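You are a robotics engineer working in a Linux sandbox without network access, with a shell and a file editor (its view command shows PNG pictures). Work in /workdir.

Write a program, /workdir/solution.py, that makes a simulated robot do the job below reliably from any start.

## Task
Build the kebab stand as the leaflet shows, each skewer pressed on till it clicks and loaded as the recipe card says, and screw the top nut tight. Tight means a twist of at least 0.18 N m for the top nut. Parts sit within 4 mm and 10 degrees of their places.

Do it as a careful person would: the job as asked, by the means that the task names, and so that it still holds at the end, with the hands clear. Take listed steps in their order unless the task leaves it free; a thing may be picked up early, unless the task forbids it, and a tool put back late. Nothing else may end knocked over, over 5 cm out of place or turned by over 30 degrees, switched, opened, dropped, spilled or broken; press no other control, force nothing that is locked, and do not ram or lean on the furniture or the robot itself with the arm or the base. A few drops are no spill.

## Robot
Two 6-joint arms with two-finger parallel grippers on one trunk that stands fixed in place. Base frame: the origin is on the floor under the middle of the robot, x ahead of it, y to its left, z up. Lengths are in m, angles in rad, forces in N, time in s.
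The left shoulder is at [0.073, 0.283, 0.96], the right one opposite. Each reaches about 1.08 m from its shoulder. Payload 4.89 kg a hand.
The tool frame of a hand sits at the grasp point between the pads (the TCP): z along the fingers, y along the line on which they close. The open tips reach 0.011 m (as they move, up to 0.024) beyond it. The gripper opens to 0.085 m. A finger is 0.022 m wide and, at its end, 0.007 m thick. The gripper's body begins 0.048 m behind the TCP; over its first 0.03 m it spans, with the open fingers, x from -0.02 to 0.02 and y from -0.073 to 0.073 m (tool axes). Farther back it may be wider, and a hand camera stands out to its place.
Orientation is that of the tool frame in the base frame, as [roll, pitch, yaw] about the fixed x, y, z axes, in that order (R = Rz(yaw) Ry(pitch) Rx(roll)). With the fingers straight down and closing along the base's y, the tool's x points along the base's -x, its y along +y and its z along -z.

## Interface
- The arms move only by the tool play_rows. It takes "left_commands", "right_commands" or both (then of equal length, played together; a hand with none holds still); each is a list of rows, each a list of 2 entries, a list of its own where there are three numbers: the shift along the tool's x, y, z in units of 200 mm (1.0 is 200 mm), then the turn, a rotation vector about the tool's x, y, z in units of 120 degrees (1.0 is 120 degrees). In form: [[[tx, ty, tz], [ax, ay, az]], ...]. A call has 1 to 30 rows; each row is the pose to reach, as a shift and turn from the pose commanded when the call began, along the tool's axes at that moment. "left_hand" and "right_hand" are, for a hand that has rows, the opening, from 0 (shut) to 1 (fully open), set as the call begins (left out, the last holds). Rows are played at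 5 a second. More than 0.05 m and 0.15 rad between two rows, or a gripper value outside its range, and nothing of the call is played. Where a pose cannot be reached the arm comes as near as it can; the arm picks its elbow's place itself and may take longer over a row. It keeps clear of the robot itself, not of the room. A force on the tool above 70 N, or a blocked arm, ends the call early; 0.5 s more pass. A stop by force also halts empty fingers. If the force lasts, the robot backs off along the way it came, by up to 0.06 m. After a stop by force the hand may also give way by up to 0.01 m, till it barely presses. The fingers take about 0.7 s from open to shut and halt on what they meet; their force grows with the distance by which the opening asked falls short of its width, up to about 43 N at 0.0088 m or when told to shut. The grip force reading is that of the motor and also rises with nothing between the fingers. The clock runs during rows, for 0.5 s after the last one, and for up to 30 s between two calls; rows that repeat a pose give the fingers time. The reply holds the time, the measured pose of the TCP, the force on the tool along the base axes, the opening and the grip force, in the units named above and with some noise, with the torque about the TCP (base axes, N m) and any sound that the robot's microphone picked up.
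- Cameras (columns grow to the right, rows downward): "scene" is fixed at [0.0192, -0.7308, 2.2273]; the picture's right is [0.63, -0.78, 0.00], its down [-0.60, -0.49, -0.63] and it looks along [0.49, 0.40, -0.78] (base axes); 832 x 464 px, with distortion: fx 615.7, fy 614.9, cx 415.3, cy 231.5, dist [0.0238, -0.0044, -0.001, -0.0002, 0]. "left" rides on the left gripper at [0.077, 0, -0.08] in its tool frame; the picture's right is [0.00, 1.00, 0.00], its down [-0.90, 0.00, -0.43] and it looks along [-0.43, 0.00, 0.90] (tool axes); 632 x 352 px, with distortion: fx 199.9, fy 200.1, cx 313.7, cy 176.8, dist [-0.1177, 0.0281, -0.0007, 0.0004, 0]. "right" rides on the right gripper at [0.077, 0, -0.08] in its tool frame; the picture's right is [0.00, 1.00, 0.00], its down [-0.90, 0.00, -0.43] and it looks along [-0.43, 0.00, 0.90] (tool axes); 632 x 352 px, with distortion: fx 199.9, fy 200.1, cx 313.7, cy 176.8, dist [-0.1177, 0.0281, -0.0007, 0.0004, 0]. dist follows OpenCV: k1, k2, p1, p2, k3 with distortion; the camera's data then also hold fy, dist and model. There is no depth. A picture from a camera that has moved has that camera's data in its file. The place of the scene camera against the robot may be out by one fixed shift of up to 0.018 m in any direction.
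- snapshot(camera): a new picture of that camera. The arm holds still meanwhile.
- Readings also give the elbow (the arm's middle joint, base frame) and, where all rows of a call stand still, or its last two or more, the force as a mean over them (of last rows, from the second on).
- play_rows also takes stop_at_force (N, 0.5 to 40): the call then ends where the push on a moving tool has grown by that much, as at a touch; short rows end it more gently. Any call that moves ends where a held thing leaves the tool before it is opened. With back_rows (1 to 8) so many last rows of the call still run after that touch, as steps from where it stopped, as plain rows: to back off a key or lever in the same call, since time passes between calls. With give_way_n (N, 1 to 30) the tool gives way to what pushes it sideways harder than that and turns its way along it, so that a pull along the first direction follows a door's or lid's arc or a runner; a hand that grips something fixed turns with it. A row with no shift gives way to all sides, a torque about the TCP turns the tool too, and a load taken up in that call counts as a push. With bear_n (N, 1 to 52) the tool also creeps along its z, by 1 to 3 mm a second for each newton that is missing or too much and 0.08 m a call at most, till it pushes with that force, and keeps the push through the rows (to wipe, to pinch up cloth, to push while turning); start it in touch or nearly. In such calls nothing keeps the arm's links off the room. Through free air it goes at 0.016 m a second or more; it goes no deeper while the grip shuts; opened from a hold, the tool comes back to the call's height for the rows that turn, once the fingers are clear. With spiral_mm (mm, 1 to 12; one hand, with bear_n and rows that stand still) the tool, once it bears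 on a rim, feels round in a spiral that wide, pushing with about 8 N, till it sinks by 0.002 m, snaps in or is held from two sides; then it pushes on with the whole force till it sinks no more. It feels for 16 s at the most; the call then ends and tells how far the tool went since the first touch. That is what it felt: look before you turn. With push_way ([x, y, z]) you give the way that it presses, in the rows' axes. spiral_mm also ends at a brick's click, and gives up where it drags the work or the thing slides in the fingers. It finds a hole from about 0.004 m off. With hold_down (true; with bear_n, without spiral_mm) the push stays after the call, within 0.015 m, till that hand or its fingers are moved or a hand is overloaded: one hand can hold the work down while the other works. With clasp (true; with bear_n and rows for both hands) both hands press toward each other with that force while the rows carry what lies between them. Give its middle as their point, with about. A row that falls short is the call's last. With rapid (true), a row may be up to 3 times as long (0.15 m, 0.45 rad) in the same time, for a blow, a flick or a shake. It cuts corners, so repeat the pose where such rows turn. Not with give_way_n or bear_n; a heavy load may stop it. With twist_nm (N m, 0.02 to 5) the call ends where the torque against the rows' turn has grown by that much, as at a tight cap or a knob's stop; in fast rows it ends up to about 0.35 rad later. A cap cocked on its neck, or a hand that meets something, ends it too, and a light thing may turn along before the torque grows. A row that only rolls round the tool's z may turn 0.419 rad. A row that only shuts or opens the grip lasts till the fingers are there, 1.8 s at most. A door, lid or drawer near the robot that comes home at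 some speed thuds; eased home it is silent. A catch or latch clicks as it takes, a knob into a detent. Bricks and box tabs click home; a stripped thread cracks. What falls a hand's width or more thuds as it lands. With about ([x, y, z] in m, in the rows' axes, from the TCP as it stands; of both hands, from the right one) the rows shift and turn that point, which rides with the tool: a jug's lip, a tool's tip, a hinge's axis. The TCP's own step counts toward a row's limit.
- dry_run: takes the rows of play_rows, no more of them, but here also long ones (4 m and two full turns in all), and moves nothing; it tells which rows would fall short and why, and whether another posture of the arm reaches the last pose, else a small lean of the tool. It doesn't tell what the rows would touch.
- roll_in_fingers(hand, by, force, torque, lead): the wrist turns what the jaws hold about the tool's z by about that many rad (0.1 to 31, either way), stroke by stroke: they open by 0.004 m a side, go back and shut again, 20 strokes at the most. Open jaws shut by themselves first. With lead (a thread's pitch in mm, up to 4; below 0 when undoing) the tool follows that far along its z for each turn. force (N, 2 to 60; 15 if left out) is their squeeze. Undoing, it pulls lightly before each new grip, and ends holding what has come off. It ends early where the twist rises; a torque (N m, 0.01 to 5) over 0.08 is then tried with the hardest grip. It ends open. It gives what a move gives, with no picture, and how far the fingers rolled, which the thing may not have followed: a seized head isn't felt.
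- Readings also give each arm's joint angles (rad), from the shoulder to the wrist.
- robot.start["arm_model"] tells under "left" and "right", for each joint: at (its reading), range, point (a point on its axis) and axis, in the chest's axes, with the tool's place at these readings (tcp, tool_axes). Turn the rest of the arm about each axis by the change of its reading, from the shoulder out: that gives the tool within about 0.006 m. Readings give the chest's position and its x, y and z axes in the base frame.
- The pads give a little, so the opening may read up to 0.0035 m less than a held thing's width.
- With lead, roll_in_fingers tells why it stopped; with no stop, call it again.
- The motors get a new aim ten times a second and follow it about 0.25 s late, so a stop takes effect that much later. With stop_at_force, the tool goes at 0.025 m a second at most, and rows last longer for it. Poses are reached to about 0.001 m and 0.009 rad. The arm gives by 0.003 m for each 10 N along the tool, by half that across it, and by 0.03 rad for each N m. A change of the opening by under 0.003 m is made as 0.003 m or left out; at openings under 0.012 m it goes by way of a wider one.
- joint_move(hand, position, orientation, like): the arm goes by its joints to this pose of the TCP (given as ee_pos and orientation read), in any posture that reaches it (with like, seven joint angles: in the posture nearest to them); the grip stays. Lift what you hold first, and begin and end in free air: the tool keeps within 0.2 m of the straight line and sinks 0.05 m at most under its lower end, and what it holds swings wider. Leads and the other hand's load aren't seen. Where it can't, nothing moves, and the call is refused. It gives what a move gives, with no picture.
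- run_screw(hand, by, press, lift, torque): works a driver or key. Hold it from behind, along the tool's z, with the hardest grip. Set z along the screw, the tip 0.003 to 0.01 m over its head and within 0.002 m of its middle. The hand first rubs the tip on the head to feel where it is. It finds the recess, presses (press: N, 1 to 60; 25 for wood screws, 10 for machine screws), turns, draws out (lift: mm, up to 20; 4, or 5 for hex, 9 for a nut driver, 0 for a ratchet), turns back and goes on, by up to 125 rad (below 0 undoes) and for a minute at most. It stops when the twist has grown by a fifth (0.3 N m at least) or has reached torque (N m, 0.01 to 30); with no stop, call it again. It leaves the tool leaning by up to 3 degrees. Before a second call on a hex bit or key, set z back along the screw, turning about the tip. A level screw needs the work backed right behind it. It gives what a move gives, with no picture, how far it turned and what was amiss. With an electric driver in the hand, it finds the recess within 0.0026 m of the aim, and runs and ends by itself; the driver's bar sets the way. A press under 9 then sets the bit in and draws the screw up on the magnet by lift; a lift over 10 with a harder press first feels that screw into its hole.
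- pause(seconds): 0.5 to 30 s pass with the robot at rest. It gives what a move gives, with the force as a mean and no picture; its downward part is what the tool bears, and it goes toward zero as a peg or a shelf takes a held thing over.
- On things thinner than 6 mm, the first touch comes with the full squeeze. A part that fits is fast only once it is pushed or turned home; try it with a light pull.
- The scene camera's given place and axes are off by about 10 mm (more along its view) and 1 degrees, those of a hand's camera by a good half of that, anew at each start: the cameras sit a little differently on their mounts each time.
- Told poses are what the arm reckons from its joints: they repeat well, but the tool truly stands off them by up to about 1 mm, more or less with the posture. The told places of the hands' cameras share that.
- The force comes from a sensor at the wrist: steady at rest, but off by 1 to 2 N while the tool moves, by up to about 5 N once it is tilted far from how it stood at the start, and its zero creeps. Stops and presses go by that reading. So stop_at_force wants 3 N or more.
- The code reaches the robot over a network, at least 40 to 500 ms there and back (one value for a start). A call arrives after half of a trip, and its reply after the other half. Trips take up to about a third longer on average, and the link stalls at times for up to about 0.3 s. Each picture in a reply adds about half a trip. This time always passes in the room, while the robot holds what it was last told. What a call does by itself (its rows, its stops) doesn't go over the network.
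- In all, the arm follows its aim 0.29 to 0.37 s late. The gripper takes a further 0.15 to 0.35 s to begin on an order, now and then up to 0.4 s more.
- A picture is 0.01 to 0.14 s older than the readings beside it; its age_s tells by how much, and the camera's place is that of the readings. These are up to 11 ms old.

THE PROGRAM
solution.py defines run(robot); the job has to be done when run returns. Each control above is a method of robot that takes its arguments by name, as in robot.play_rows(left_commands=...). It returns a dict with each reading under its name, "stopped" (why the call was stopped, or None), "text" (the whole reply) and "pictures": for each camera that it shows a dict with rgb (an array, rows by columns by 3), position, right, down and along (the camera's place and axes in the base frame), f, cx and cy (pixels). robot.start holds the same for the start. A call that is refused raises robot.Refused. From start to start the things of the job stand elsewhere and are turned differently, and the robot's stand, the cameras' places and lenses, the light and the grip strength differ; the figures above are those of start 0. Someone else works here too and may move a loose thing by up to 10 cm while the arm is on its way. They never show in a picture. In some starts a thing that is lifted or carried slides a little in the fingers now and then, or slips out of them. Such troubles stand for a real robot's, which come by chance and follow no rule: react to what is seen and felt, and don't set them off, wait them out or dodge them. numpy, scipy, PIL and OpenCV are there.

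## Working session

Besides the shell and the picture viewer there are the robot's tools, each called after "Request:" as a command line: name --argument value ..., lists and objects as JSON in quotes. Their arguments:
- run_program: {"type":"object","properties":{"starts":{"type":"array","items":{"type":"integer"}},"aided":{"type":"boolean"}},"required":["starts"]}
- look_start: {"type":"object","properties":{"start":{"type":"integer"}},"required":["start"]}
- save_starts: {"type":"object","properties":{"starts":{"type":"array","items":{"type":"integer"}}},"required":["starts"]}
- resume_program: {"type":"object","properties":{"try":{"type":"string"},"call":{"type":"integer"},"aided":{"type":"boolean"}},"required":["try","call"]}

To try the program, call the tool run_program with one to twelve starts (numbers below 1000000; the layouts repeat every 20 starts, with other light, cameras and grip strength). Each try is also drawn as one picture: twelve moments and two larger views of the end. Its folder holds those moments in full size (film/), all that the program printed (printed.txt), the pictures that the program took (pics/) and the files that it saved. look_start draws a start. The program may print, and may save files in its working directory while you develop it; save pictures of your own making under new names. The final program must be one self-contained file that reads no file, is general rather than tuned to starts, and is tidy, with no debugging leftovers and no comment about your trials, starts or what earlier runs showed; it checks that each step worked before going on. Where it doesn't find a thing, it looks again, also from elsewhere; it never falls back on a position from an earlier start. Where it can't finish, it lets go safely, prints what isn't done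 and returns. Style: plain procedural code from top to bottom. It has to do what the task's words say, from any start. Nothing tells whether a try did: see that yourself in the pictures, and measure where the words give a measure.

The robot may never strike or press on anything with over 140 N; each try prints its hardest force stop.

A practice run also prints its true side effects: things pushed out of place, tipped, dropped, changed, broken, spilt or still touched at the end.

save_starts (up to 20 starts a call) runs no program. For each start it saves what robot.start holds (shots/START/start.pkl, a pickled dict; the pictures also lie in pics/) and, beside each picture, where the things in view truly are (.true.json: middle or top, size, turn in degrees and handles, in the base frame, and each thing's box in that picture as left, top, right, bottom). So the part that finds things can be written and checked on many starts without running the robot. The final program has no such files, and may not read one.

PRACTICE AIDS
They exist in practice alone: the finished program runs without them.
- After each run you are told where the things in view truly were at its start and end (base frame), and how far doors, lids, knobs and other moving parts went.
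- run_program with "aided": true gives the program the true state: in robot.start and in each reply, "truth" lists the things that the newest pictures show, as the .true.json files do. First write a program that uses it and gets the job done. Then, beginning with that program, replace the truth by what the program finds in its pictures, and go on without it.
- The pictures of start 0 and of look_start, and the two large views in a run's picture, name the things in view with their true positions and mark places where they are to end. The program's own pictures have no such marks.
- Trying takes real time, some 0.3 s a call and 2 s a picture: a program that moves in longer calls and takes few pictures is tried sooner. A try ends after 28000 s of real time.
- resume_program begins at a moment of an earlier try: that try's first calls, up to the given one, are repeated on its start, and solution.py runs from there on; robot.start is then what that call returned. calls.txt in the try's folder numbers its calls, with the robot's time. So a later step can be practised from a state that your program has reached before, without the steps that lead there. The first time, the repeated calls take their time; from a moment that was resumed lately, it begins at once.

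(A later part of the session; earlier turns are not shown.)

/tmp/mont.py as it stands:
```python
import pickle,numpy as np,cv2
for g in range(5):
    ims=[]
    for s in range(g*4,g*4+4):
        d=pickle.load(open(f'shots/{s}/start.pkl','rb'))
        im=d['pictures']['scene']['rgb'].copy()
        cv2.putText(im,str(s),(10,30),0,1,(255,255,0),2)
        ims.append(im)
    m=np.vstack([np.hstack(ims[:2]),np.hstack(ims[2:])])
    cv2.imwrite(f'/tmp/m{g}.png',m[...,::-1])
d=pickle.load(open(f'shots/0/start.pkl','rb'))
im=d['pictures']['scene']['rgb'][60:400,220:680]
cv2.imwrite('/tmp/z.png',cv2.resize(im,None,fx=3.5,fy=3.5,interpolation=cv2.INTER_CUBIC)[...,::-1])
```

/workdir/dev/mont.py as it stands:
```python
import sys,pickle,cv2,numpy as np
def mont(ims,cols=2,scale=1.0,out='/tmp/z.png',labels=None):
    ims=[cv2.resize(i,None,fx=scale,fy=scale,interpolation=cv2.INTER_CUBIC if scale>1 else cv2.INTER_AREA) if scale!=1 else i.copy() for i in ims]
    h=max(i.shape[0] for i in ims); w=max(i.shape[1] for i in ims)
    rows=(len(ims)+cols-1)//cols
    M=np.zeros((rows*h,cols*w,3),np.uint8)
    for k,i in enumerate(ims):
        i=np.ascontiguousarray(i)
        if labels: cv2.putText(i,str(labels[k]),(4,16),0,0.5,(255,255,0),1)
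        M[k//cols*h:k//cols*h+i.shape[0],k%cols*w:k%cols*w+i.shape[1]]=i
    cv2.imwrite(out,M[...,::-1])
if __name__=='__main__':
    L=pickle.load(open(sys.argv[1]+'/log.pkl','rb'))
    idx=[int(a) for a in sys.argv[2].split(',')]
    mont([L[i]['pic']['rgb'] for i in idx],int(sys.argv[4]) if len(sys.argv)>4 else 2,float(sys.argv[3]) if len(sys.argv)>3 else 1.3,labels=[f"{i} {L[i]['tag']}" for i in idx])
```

```bash
cd /workdir/dev; python mont.py ../runs/011_start0 0,1,2,3,4,5,6,7,8,9,10,11,12,13,14,15,16 1.0 3; python -c "
import pickle
L=pickle.load(open('../runs/011_start0/log.pkl','rb'))
T={}
for l in L:
    for t in l['r']['truth']: T[tuple(t['centre'])]=t
for t in T.values(): print(t)
"
```

```text
{'name': 'kebab stand', 'centre': [0.847, -0.027, 0.826], 'size': [0.241, 0.182, 0.172], 'yaw': -91.0, 'tilt': 0, 'foot_top_z': [0.74, 0.912]}
{'name': 'corn wheel', 'centre': [0.694, 0.452, 0.753], 'size': [0.048, 0.048, 0.026], 'yaw': 173.0, 'tilt': 0, 'foot_top_z': [0.74, 0.766]}
{'name': 'onion round', 'centre': [0.675, 0.08, 0.748], 'size': [0.045, 0.045, 0.017], 'yaw': -133.0, 'tilt': 0, 'foot_top_z': [0.74, 0.757]}
{'name': 'courgette round', 'centre': [0.725, 0.339, 0.755], 'size': [0.041, 0.041, 0.019], 'yaw': 138.0, 'tilt': 18, 'foot_top_z': [0.737, 0.773]}
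{'name': 'tomato chunk', 'centre': [0.993, 0.124, 0.759], 'size': [0.04, 0.04, 0.022], 'yaw': -79.0, 'tilt': 0, 'foot_top_z': [0.748, 0.77]}
{'name': 'courgette round', 'centre': [1.038, -0.06, 0.749], 'size': [0.041, 0.041, 0.019], 'yaw': -23.0, 'tilt': 0, 'foot_top_z': [0.74, 0.759]}
{'name': 'tomato chunk', 'centre': [0.8, 0.451, 0.751], 'size': [0.04, 0.04, 0.022], 'yaw': 34.0, 'tilt': 0, 'foot_top_z': [0.74, 0.762]}
{'name': 'corn wheel', 'centre': [0.724, 0.234, 0.76], 'size': [0.048, 0.048, 0.026], 'yaw': 81.0, 'tilt': 20, 'foot_top_z': [0.739, 0.781]}
{'name': 'onion round', 'centre': [0.903, 0.184, 0.756], 'size': [0.045, 0.045, 0.017], 'yaw': 77.0, 'tilt': 0, 'foot_top_z': [0.748, 0.765]}
{'name': 'onion round', 'centre': [0.847, 0.339, 0.756], 'size': [0.045, 0.045, 0.017], 'yaw': 48.0, 'tilt': 0, 'foot_top_z': [0.748, 0.765]}
{'name': 'courgette round', 'centre': [0.984, 0.366, 0.757], 'size': [0.041, 0.041, 0.019], 'yaw': 34.0, 'tilt': 0, 'foot_top_z': [0.748, 0.767]}
{'name': 'tomato chunk', 'centre': [1.013, 0.242, 0.759], 'size': [0.04, 0.04, 0.022], 'yaw': 85.0, 'tilt': 0, 'foot_top_z': [0.748, 0.77]}
{'name': 'corn wheel', 'centre': [0.803, 0.182, 0.761], 'size': [0.048, 0.048, 0.026], 'yaw': 148.0, 'tilt': 0, 'foot_top_z': [0.748, 0.774]}
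{'name': 'three-armed holder', 'centre': [0.914, -0.288, 0.749], 'size': [0.108, 0.096, 0.018], 'yaw': 106.0, 'tilt': 0, 'foot_top_z': [0.74, 0.758]}
{'name': 'butter cup', 'centre': [0.943, -0.452, 0.751], 'size': [0.054, 0.054, 0.022], 'yaw': 15.0, 'tilt': 0, 'foot_top_z': [0.74, 0.762]}
{'name': 'upright skewer', 'centre': [0.723, -0.228, 0.811], 'size': [0.022, 0.022, 0.132], 'yaw': -90.0, 'tilt': 0, 'foot_top_z': [0.745, 0.877]}
```

View /tmp/z.png

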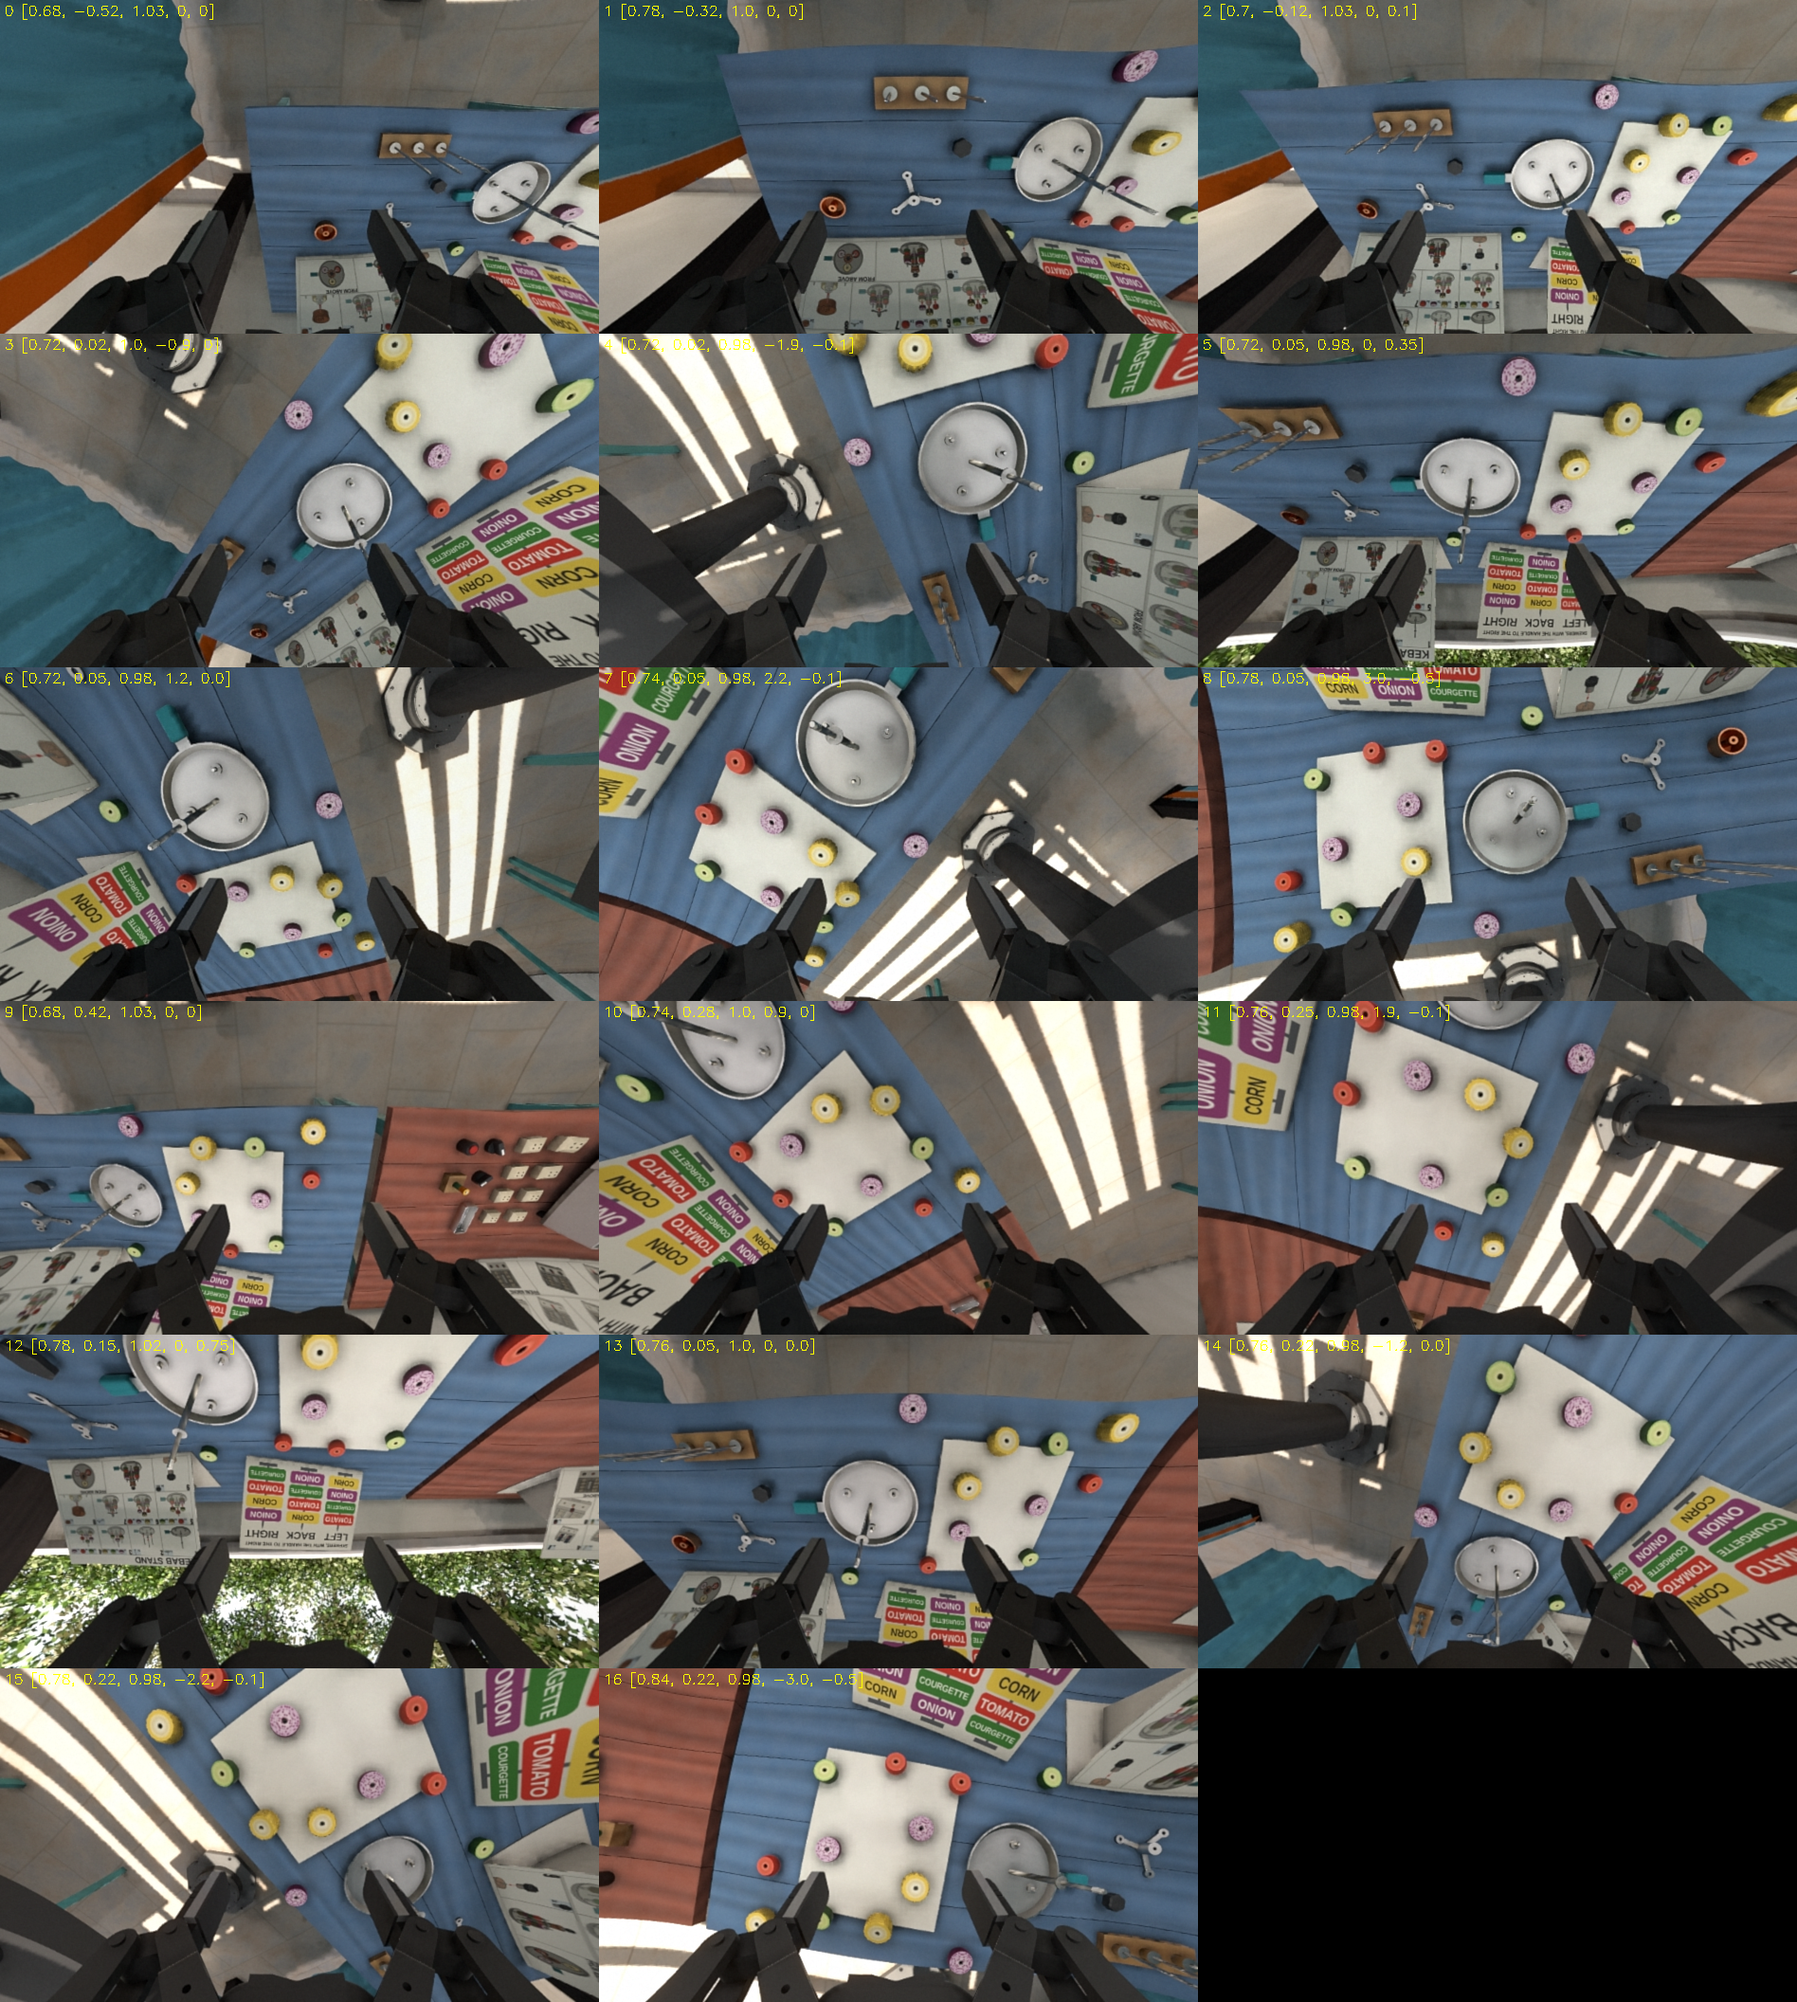

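Request:
run_program --starts '[10,11,12,13,14,15,16,17,18,19]' --aided true

```text
start 10: the program ran to its end; ended at 70 s after 37 calls; force stops 0; side effects: none; picture: runs/012_start10/film.png
truly, at the start (base frame, m): kebab stand middle [0.79, -0.05, 0.826], turned -90.0 degrees; corn wheel middle [0.669, 0.131, 0.761], turned 28.0 degrees; onion round middle [0.929, 0.049, 0.748], turned 144.0 degrees; courgette round middle [0.969, 0.274, 0.749], turned -19.0 degrees; tomato chunk middle [0.883, 0.496, 0.751], turned 77.0 degrees; courgette round middle [0.868, 0.345, 0.757], turned -114.0 degrees; tomato chunk middle [0.82, 0.183, 0.759], turned 13.0 degrees; corn wheel middle [0.634, 0.029, 0.753], turned 21.0 degrees; onion round middle [0.742, 0.28, 0.756], turned 89.0 degrees; onion round middle [0.693, 0.398, 0.753], turned 10.0 degrees; courgette round middle [0.801, 0.111, 0.755], turned 19.0 degrees; tomato chunk middle [0.804, 0.433, 0.751], turned -27.0 degrees; corn wheel middle [0.664, 0.253, 0.761], turned -164.0 degrees; three-armed holder middle [0.852, -0.359, 0.749], turned -25.0 degrees; butter cup middle [0.779, -0.531, 0.751], turned -178.0 degrees; upright skewer middle [0.692, -0.215, 0.811], turned -85.0 degrees
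truly, at the end (base frame, m): kebab stand middle [0.79, -0.05, 0.826], turned -90.0 degrees; corn wheel middle [0.669, 0.131, 0.761], turned 28.0 degrees; onion round middle [0.929, 0.049, 0.748], turned 144.0 degrees; courgette round middle [0.969, 0.274, 0.749], turned -19.0 degrees; tomato chunk middle [0.883, 0.496, 0.751], turned 77.0 degrees; courgette round middle [0.868, 0.345, 0.757], turned -114.0 degrees; tomato chunk middle [0.82, 0.183, 0.759], turned 13.0 degrees; corn wheel middle [0.634, 0.029, 0.753], turned 21.0 degrees; onion round middle [0.742, 0.28, 0.756], turned 89.0 degrees; courgette round middle [0.801, 0.111, 0.755], turned 19.0 degrees; tomato chunk middle [0.804, 0.433, 0.751], turned -27.0 degrees; corn wheel middle [0.664, 0.253, 0.761], turned -164.0 degrees; three-armed holder middle [0.852, -0.359, 0.749], turned -25.0 degrees; butter cup middle [0.779, -0.531, 0.751], turned -178.0 degrees; upright skewer middle [0.692, -0.215, 0.811], turned -85.0 degrees; upright skewer middle [0.697, -0.265, 0.811], turned -85.0 degrees

start 11: the program ran to its end; ended at 56 s after 37 calls; force stops 0; side effects: none; picture: runs/012_start11/film.png
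truly, at the start (base frame, m): kebab stand middle [0.846, -0.158, 0.826], turned 108.0 degrees; corn wheel middle [0.687, 0.044, 0.761], turned -94.0 degrees; onion round middle [0.857, 0.352, 0.748], turned 170.0 degrees; courgette round middle [1.024, 0.156, 0.749], turned 98.0 degrees; tomato chunk middle [0.987, 0.055, 0.751], turned 167.0 degrees; courgette round middle [0.827, 0.256, 0.757], turned 97.0 degrees; tomato chunk middle [0.633, 0.231, 0.757], turned 170.0 degrees; corn wheel middle [0.655, 0.126, 0.761], turned 149.0 degrees; onion round middle [0.77, 0.129, 0.756], turned 92.0 degrees; onion round middle [0.778, 0.344, 0.748], turned 77.0 degrees; courgette round middle [0.658, -0.052, 0.749], turned 29.0 degrees; tomato chunk middle [0.927, 0.269, 0.759], turned 80.0 degrees; corn wheel middle [0.673, 0.307, 0.758], turned -101.0 degrees; three-armed holder middle [0.821, -0.422, 0.749], turned -161.0 degrees; butter cup middle [0.7, -0.547, 0.751], turned -81.0 degrees; upright skewer middle [0.68, -0.305, 0.811], turned -94.0 degrees
truly, at the end (base frame, m): kebab stand middle [0.846, -0.158, 0.826], turned 108.0 degrees; corn wheel middle [0.687, 0.044, 0.761], turned -94.0 degrees; onion round middle [0.857, 0.352, 0.748], turned 170.0 degrees; courgette round middle [1.024, 0.156, 0.749], turned 98.0 degrees; tomato chunk middle [0.987, 0.055, 0.751], turned 167.0 degrees; courgette round middle [0.827, 0.256, 0.757], turned 97.0 degrees; tomato chunk middle [0.633, 0.231, 0.757], turned 170.0 degrees; corn wheel middle [0.655, 0.126, 0.761], turned 149.0 degrees; onion round middle [0.77, 0.129, 0.756], turned 92.0 degrees; onion round middle [0.778, 0.344, 0.748], turned 77.0 degrees; courgette round middle [0.658, -0.052, 0.749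], turned 29.0 degrees; tomato chunk middle [0.927, 0.269, 0.759], turned 80.0 degrees; corn wheel middle [0.673, 0.307, 0.758], turned -101.0 degrees; three-armed holder middle [0.821, -0.422, 0.749], turned -161.0 degrees; butter cup middle [0.7, -0.547, 0.751], turned -81.0 degrees; upright skewer middle [0.68, -0.305, 0.811], turned -94.0 degrees

start 12: the program ran to its end; ended at 56 s after 37 calls; force stops 0; side effects: none; picture: runs/012_start12/film.png
truly, at the start (base frame, m): kebab stand middle [0.84, -0.056, 0.826], turned -90.0 degrees; corn wheel middle [0.695, 0.131, 0.761], turned -44.0 degrees; onion round middle [0.817, 0.441, 0.748], turned 16.0 degrees; courgette round middle [0.663, -0.104, 0.749], turned 138.0 degrees; tomato chunk middle [0.925, 0.143, 0.759], turned 75.0 degrees; courgette round middle [0.64, 0.236, 0.757], turned 99.0 degrees; tomato chunk middle [0.982, -0.002, 0.751], turned -90.0 degrees; corn wheel middle [0.714, 0.342, 0.761], turned 91.0 degrees; onion round middle [0.735, 0.225, 0.756], turned -125.0 degrees; onion round middle [0.644, 0.375, 0.756], turned -125.0 degrees; courgette round middle [0.752, 0.461, 0.749], turned -90.0 degrees; tomato chunk middle [0.915, 0.229, 0.759], turned 38.0 degrees; corn wheel middle [0.682, 0.045, 0.753], turned -44.0 degrees; three-armed holder middle [0.709, -0.493, 0.749], turned 126.0 degrees; butter cup middle [0.837, -0.42, 0.751], turned 55.0 degrees; upright skewer middle [0.645, -0.203, 0.811], turned -90.0 degrees
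truly, at the end (base frame, m): kebab stand middle [0.84, -0.056, 0.826], turned -90.0 degrees; corn wheel middle [0.695, 0.131, 0.761], turned -44.0 degrees; onion round middle [0.817, 0.441, 0.748], turned 16.0 degrees; courgette round middle [0.663, -0.104, 0.749], turned 138.0 degrees; tomato chunk middle [0.925, 0.143, 0.759], turned 75.0 degrees; courgette round middle [0.64, 0.236, 0.757], turned 99.0 degrees; tomato chunk middle [0.982, -0.002, 0.751], turned -90.0 degrees; corn wheel middle [0.714, 0.342, 0.761], turned 91.0 degrees; onion round middle [0.735, 0.225, 0.756], turned -125.0 degrees; onion round middle [0.644, 0.375, 0.756], turned -125.0 degrees; courgette round middle [0.752, 0.461, 0.749], turned -90.0 degrees; tomato chunk middle [0.915, 0.229, 0.759], turned 38.0 degrees; corn wheel middle [0.682, 0.045, 0.753], turned -44.0 degrees; three-armed holder middle [0.709, -0.493, 0.749], turned 126.0 degrees; butter cup middle [0.837, -0.42, 0.751], turned 55.0 degrees; upright skewer middle [0.645, -0.203, 0.811], turned -90.0 degrees

start 13: the program ran to its end; ended at 62 s after 37 calls; force stops 0; side effects: none; picture: runs/012_start13/film.png
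truly, at the start (base frame, m): kebab stand middle [0.872, -0.156, 0.826], turned 177.0 degrees; corn wheel middle [0.698, 0.113, 0.761], turned -18.0 degrees; onion round middle [0.683, -0.045, 0.748], turned 6.0 degrees; courgette round middle [0.691, -0.197, 0.749], turned -139.0 degrees; tomato chunk middle [0.995, 0.006, 0.756], turned 5.0 degrees; courgette round middle [0.972, 0.251, 0.757], turned -171.0 degrees; tomato chunk middle [0.704, 0.33, 0.751], turned 29.0 degrees; corn wheel middle [0.899, 0.354, 0.753], turned 112.0 degrees; onion round middle [0.798, 0.141, 0.756], turned 4.0 degrees; onion round middle [0.818, 0.235, 0.756], turned 65.0 degrees; courgette round middle [0.904, 0.243, 0.757], turned -120.0 degrees; tomato chunk middle [0.804, 0.054, 0.759], turned 42.0 degrees; corn wheel middle [0.697, 0.227, 0.761], turned 177.0 degrees; three-armed holder middle [0.982, -0.363, 0.749], turned 93.0 degrees; butter cup middle [0.847, -0.466, 0.751], turned 11.0 degrees; upright skewer middle [0.756, -0.384, 0.811], turned -91.0 degrees
truly, at the end (base frame, m): kebab stand middle [0.872, -0.156, 0.826], turned 177.0 degrees; corn wheel middle [0.698, 0.113, 0.761], turned -18.0 degrees; onion round middle [0.683, -0.045, 0.748], turned 6.0 degrees; courgette round middle [0.691, -0.197, 0.749], turned -139.0 degrees; tomato chunk middle [0.995, 0.006, 0.756], turned 5.0 degrees; courgette round middle [0.972, 0.251, 0.757], turned -171.0 degrees; tomato chunk middle [0.704, 0.33, 0.751], turned 29.0 degrees; corn wheel middle [0.899, 0.354, 0.753], turned 112.0 degrees; onion round middle [0.798, 0.141, 0.756], turned 4.0 degrees; onion round middle [0.818, 0.235, 0.756], turned 65.0 degrees; courgette round middle [0.904, 0.243, 0.757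], turned -120.0 degrees; tomato chunk middle [0.804, 0.054, 0.759], turned 42.0 degrees; corn wheel middle [0.697, 0.227, 0.761], turned 177.0 degrees; three-armed holder middle [0.982, -0.363, 0.749], turned 93.0 degrees; butter cup middle [0.847, -0.466, 0.751], turned 11.0 degrees; upright skewer middle [0.756, -0.384, 0.811], turned -91.0 degrees

start 14: the program ran to its end; ended at 66 s after 37 calls; force stops 0; side effects: none; picture: runs/012_start14/film.png
truly, at the start (base frame, m): kebab stand middle [0.74, 0.0, 0.826], turned -90.0 degrees; corn wheel middle [0.768, 0.538, 0.753], turned -94.0 degrees; onion round middle [0.603, 0.224, 0.756], turned -103.0 degrees; courgette round middle [0.684, 0.19, 0.757], turned -135.0 degrees; tomato chunk middle [0.652, 0.306, 0.759], turned -138.0 degrees; courgette round middle [0.91, 0.226, 0.754], turned -146.0 degrees; tomato chunk middle [0.602, 0.095, 0.751], turned -50.0 degrees; corn wheel middle [0.604, -0.041, 0.753], turned -94.0 degrees; onion round middle [0.896, 0.083, 0.748], turned 116.0 degrees; onion round middle [0.82, 0.43, 0.756], turned 94.0 degrees; courgette round middle [0.822, 0.354, 0.757], turned -154.0 degrees; tomato chunk middle [0.917, 0.454, 0.751], turned -81.0 degrees; corn wheel middle [0.585, 0.424, 0.76], turned -21.0 degrees; three-armed holder middle [0.755, -0.202, 0.749], turned -178.0 degrees; butter cup middle [0.867, -0.205, 0.751], turned -91.0 degrees; upright skewer middle [0.613, -0.194, 0.811], turned -89.0 degrees
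truly, at the end (base frame, m): kebab stand middle [0.74, 0.0, 0.826], turned -90.0 degrees; corn wheel middle [0.768, 0.538, 0.753], turned -94.0 degrees; onion round middle [0.603, 0.224, 0.756], turned -103.0 degrees; courgette round middle [0.684, 0.19, 0.757], turned -135.0 degrees; tomato chunk middle [0.652, 0.306, 0.759], turned -138.0 degrees; courgette round middle [0.91, 0.226, 0.754], turned -146.0 degrees; tomato chunk middle [0.602, 0.095, 0.751], turned -50.0 degrees; corn wheel middle [0.604, -0.041, 0.753], turned -94.0 degrees; onion round middle [0.896, 0.083, 0.748], turned 116.0 degrees; onion round middle [0.82, 0.43, 0.756], turned 94.0 degrees; courgette round middle [0.822, 0.354, 0.757], turned -154.0 degrees; tomato chunk middle [0.917, 0.454, 0.751], turned -81.0 degrees; corn wheel middle [0.585, 0.424, 0.76], turned -21.0 degrees; three-armed holder middle [0.755, -0.202, 0.749], turned -178.0 degrees; butter cup middle [0.867, -0.205, 0.751], turned -91.0 degrees; upright skewer middle [0.613, -0.194, 0.811], turned -89.0 degrees

start 15: the program ran to its end; ended at 70 s after 37 calls; force stops 0; side effects: none; picture: runs/012_start15/film.png
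truly, at the start (base frame, m): kebab stand middle [0.891, -0.166, 0.826], turned 171.0 degrees; corn wheel middle [0.705, 0.331, 0.753], turned 130.0 degrees; onion round middle [0.81, -0.009, 0.748], turned -54.0 degrees; courgette round middle [0.949, 0.06, 0.757], turned -48.0 degrees; tomato chunk middle [0.878, 0.349, 0.751], turned 91.0 degrees; courgette round middle [0.89, -0.013, 0.749], turned 97.0 degrees; tomato chunk middle [0.685, 0.251, 0.757], turned 15.0 degrees; corn wheel middle [0.705, -0.078, 0.753], turned -41.0 degrees; onion round middle [0.715, 0.016, 0.753], turned -50.0 degrees; onion round middle [0.793, 0.34, 0.748], turned 76.0 degrees; courgette round middle [1.041, 0.265, 0.749], turned -96.0 degrees; tomato chunk middle [1.055, 0.342, 0.751], turned 151.0 degrees; corn wheel middle [0.868, 0.279, 0.761], turned 85.0 degrees; three-armed holder middle [0.864, -0.397, 0.749], turned 116.0 degrees; butter cup middle [0.836, -0.52, 0.751], turned 46.0 degrees; upright skewer middle [0.714, -0.308, 0.811], turned -95.0 degrees
truly, at the end (base frame, m): kebab stand middle [0.891, -0.166, 0.826], turned 171.0 degrees; corn wheel middle [0.705, 0.331, 0.753], turned 130.0 degrees; onion round middle [0.81, -0.009, 0.748], turned -54.0 degrees; courgette round middle [0.949, 0.06, 0.757], turned -48.0 degrees; tomato chunk middle [0.878, 0.349, 0.751], turned 91.0 degrees; courgette round middle [0.89, -0.013, 0.749], turned 97.0 degrees; tomato chunk middle [0.685, 0.251, 0.757], turned 15.0 degrees; corn wheel middle [0.705, -0.078, 0.753], turned -41.0 degrees; onion round middle [0.715, 0.016, 0.753], turned -50.0 degrees; onion round middle [0.793, 0.34, 0.748], turned 76.0 degrees; courgette round middle [1.041, 0.265, 0.749],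 turned -96.0 degrees; tomato chunk middle [1.055, 0.342, 0.751], turned 151.0 degrees; corn wheel middle [0.868, 0.279, 0.761], turned 85.0 degrees; three-armed holder middle [0.864, -0.397, 0.749], turned 116.0 degrees; butter cup middle [0.836, -0.52, 0.751], turned 46.0 degrees; upright skewer middle [0.714, -0.308, 0.811], turned -95.0 degrees

start 16: the program ran to its end; ended at 55 s after 37 calls; force stops 0; side effects: none; picture: runs/012_start16/film.png
truly, at the start (base frame, m): kebab stand middle [0.84, 0.0, 0.826], turned -90.0 degrees; corn wheel middle [0.705, 0.185, 0.761], turned -168.0 degrees; onion round middle [0.952, 0.221, 0.756], turned -178.0 degrees; courgette round middle [0.973, -0.079, 0.749], turned -82.0 degrees; tomato chunk middle [0.986, 0.15, 0.751], turned 57.0 degrees; courgette round middle [0.853, 0.489, 0.749], turned 85.0 degrees; tomato chunk middle [0.856, 0.279, 0.759], turned -17.0 degrees; corn wheel middle [0.757, 0.379, 0.761], turned -54.0 degrees; onion round middle [1.04, 0.482, 0.748], turned 85.0 degrees; onion round middle [0.853, 0.365, 0.756], turned 26.0 degrees; courgette round middle [0.728, 0.51, 0.749], turned -64.0 degrees; tomato chunk middle [0.963, 0.373, 0.759], turned 25.0 degrees; corn wheel middle [0.699, 0.043, 0.753], turned -82.0 degrees; three-armed holder middle [0.897, -0.205, 0.749], turned 112.0 degrees; butter cup middle [0.841, -0.43, 0.751], turned 36.0 degrees; upright skewer middle [0.699, -0.168, 0.811], turned -80.0 degrees
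truly, at the end (base frame, m): kebab stand middle [0.84, 0.0, 0.826], turned -90.0 degrees; corn wheel middle [0.705, 0.185, 0.761], turned -168.0 degrees; onion round middle [0.952, 0.221, 0.756], turned -178.0 degrees; courgette round middle [0.973, -0.079, 0.749], turned -82.0 degrees; tomato chunk middle [0.986, 0.15, 0.751], turned 57.0 degrees; courgette round middle [0.853, 0.489, 0.749], turned 85.0 degrees; tomato chunk middle [0.856, 0.279, 0.759], turned -17.0 degrees; corn wheel middle [0.757, 0.379, 0.761], turned -54.0 degrees; onion round middle [1.04, 0.482, 0.748], turned 85.0 degrees; onion round middle [0.853, 0.365, 0.756], turned 26.0 degrees; courgette round middle [0.728, 0.51, 0.749], turned -64.0 degrees; tomato chunk middle [0.963, 0.373, 0.759], turned 25.0 degrees; corn wheel middle [0.699, 0.043, 0.753], turned -82.0 degrees; three-armed holder middle [0.897, -0.205, 0.749], turned 112.0 degrees; butter cup middle [0.841, -0.43, 0.751], turned 36.0 degrees; upright skewer middle [0.699, -0.168, 0.811], turned -80.0 degrees

start 17: the program ran to its end; ended at 69 s after 37 calls; force stops 0; side effects: none; picture: runs/012_start17/film.png
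truly, at the start (base frame, m): kebab stand middle [0.86, -0.05, 0.826], turned -87.0 degrees; corn wheel middle [0.713, 0.044, 0.753], turned 94.0 degrees; onion round middle [0.792, 0.118, 0.753], turned -90.0 degrees; courgette round middle [0.851, 0.424, 0.749], turned 29.0 degrees; tomato chunk middle [1.002, 0.191, 0.756], turned 86.0 degrees; courgette round middle [0.997, 0.056, 0.749], turned 168.0 degrees; tomato chunk middle [0.955, 0.328, 0.759], turned -92.0 degrees; corn wheel middle [0.722, 0.307, 0.761], turned 21.0 degrees; onion round middle [0.8, 0.342, 0.756], turned 89.0 degrees; onion round middle [0.892, 0.259, 0.756], turned -31.0 degrees; courgette round middle [0.685, 0.173, 0.756], turned 85.0 degrees; tomato chunk middle [0.978, 0.42, 0.751], turned 60.0 degrees; corn wheel middle [0.758, 0.454, 0.753], turned 118.0 degrees; three-armed holder middle [0.906, -0.274, 0.749], turned -88.0 degrees; butter cup middle [0.908, -0.476, 0.751], turned 68.0 degrees; upright skewer middle [0.743, -0.228, 0.811], turned -96.0 degrees
truly, at the end (base frame, m): kebab stand middle [0.86, -0.05, 0.826], turned -87.0 degrees; corn wheel middle [0.713, 0.044, 0.753], turned 94.0 degrees; onion round middle [0.792, 0.118, 0.753], turned -90.0 degrees; courgette round middle [0.851, 0.424, 0.749], turned 29.0 degrees; tomato chunk middle [1.002, 0.191, 0.756], turned 86.0 degrees; courgette round middle [0.997, 0.056, 0.749], turned 168.0 degrees; tomato chunk middle [0.955, 0.328, 0.759], turned -92.0 degrees; corn wheel middle [0.722, 0.307, 0.761], turned 21.0 degrees; onion round middle [0.8, 0.342, 0.756], turned 89.0 degrees; onion round middle [0.892, 0.259, 0.756], turned -31.0 degrees; courgette round middle [0.685, 0.173, 0.756], turned 85.0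 degrees; tomato chunk middle [0.978, 0.42, 0.751], turned 60.0 degrees; corn wheel middle [0.758, 0.454, 0.753], turned 118.0 degrees; three-armed holder middle [0.906, -0.274, 0.749], turned -88.0 degrees; butter cup middle [0.908, -0.476, 0.751], turned 68.0 degrees; upright skewer middle [0.743, -0.228, 0.811], turned -96.0 degrees

start 18: the program ran to its end; ended at 70 s after 37 calls; force stops 0; side effects: none; picture: runs/012_start18/film.png
truly, at the start (base frame, m): kebab stand middle [0.84, -0.15, 0.826], turned -90.0 degrees; corn wheel middle [0.988, -0.046, 0.753], turned -152.0 degrees; onion round middle [0.696, -0.075, 0.748], turned 165.0 degrees; courgette round middle [1.013, -0.177, 0.749], turned 110.0 degrees; tomato chunk middle [0.908, 0.071, 0.759], turned 137.0 degrees; courgette round middle [1.02, 0.296, 0.749], turned 9.0 degrees; tomato chunk middle [1.019, 0.044, 0.751], turned -6.0 degrees; corn wheel middle [0.728, 0.162, 0.761], turned -43.0 degrees; onion round middle [0.711, 0.36, 0.748], turned 102.0 degrees; onion round middle [0.794, 0.333, 0.748], turned -126.0 degrees; courgette round middle [0.887, 0.344, 0.749], turned -16.0 degrees; tomato chunk middle [0.839, 0.086, 0.759], turned 138.0 degrees; corn wheel middle [0.685, 0.25, 0.76], turned 20.0 degrees; three-armed holder middle [0.951, -0.382, 0.749], turned -114.0 degrees; butter cup middle [0.832, -0.437, 0.751], turned -28.0 degrees; upright skewer middle [0.701, -0.346, 0.811], turned -94.0 degrees
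truly, at the end (base frame, m): kebab stand middle [0.84, -0.15, 0.826], turned -90.0 degrees; corn wheel middle [0.988, -0.046, 0.753], turned -152.0 degrees; onion round middle [0.696, -0.075, 0.748], turned 165.0 degrees; courgette round middle [1.013, -0.177, 0.749], turned 110.0 degrees; tomato chunk middle [0.908, 0.071, 0.759], turned 137.0 degrees; courgette round middle [1.02, 0.296, 0.749], turned 9.0 degrees; tomato chunk middle [1.019, 0.044, 0.751], turned -6.0 degrees; corn wheel middle [0.728, 0.162, 0.761], turned -43.0 degrees; onion round middle [0.711, 0.36, 0.748], turned 102.0 degrees; onion round middle [0.794, 0.333, 0.748], turned -126.0 degrees; courgette round middle [0.887, 0.344, 0.749], turned -16.0 degrees; tomato chunk middle [0.839, 0.086, 0.759], turned 138.0 degrees; corn wheel middle [0.685, 0.25, 0.76], turned 20.0 degrees; three-armed holder middle [0.951, -0.382, 0.749], turned -114.0 degrees; butter cup middle [0.832, -0.437, 0.751], turned -28.0 degrees; upright skewer middle [0.701, -0.346, 0.811], turned -94.0 degrees

start 19: the program ran to its end; ended at 63 s after 37 calls; force stops 0; side effects: none; picture: runs/012_start19/film.png
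truly, at the start (base frame, m): kebab stand middle [0.809, -0.016, 0.826], turned -88.0 degrees; corn wheel middle [0.721, 0.18, 0.761], turned -64.0 degrees; onion round middle [0.668, -0.005, 0.748], turned 167.0 degrees; courgette round middle [0.637, 0.368, 0.757], turned -44.0 degrees; tomato chunk middle [0.966, 0.189, 0.751], turned 22.0 degrees; courgette round middle [0.855, 0.264, 0.757], turned -137.0 degrees; tomato chunk middle [0.96, 0.027, 0.751], turned 86.0 degrees; corn wheel middle [0.661, 0.276, 0.761], turned -73.0 degrees; onion round middle [0.738, 0.371, 0.756], turned -1.0 degrees; onion round middle [0.816, 0.337, 0.756], turned 27.0 degrees; courgette round middle [0.943, 0.443, 0.749], turned 88.0 degrees; tomato chunk middle [0.934, 0.274, 0.759], turned 86.0 degrees; corn wheel middle [0.769, 0.493, 0.753], turned -41.0 degrees; three-armed holder middle [0.831, -0.251, 0.749], turned -156.0 degrees; butter cup middle [0.857, -0.434, 0.751], turned 101.0 degrees; upright skewer middle [0.678, -0.209, 0.811], turned -72.0 degrees
truly, at the end (base frame, m): kebab stand middle [0.809, -0.016, 0.826], turned -88.0 degrees; corn wheel middle [0.721, 0.18, 0.761], turned -64.0 degrees; onion round middle [0.668, -0.005, 0.748], turned 167.0 degrees; courgette round middle [0.637, 0.368, 0.757], turned -44.0 degrees; tomato chunk middle [0.966, 0.189, 0.751], turned 22.0 degrees; courgette round middle [0.855, 0.264, 0.757], turned -137.0 degrees; tomato chunk middle [0.96, 0.027, 0.751], turned 86.0 degrees; corn wheel middle [0.661, 0.276, 0.761], turned -73.0 degrees; onion round middle [0.738, 0.371, 0.756], turned -1.0 degrees; onion round middle [0.816, 0.337, 0.756], turned 27.0 degrees; courgette round middle [0.943, 0.443, 0.749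], turned 88.0 degrees; tomato chunk middle [0.934, 0.274, 0.759], turned 86.0 degrees; corn wheel middle [0.769, 0.493, 0.753], turned -41.0 degrees; three-armed holder middle [0.831, -0.251, 0.749], turned -156.0 degrees; butter cup middle [0.857, -0.434, 0.751], turned 101.0 degrees; upright skewer middle [0.678, -0.209, 0.811], turned -72.0 degrees
```

```bash
cd /workdir/dev; grep ERR ../runs/012_start*/printed.txt; cat > data.py <<'EOF'
import pickle, glob, numpy as np
def survey(s):
    d='../runs/%s_start%d/log.pkl'%('011' if s<10 else '012',s)
    return pickle.load(open(d,'rb'))
def truths(L):
    T={}
    for l in L:
        for t in l['r']['truth']: T[tuple(t['centre'])]=t
    return list(T.values())
EOF
python -c "
from data import *; from mont import mont
ims=[survey(s)[12]['pic']['rgb'][:290] for s in range(20)]
mont(ims,3,1.0,labels=list(range(20)))
"
```

```text
(no output)
```

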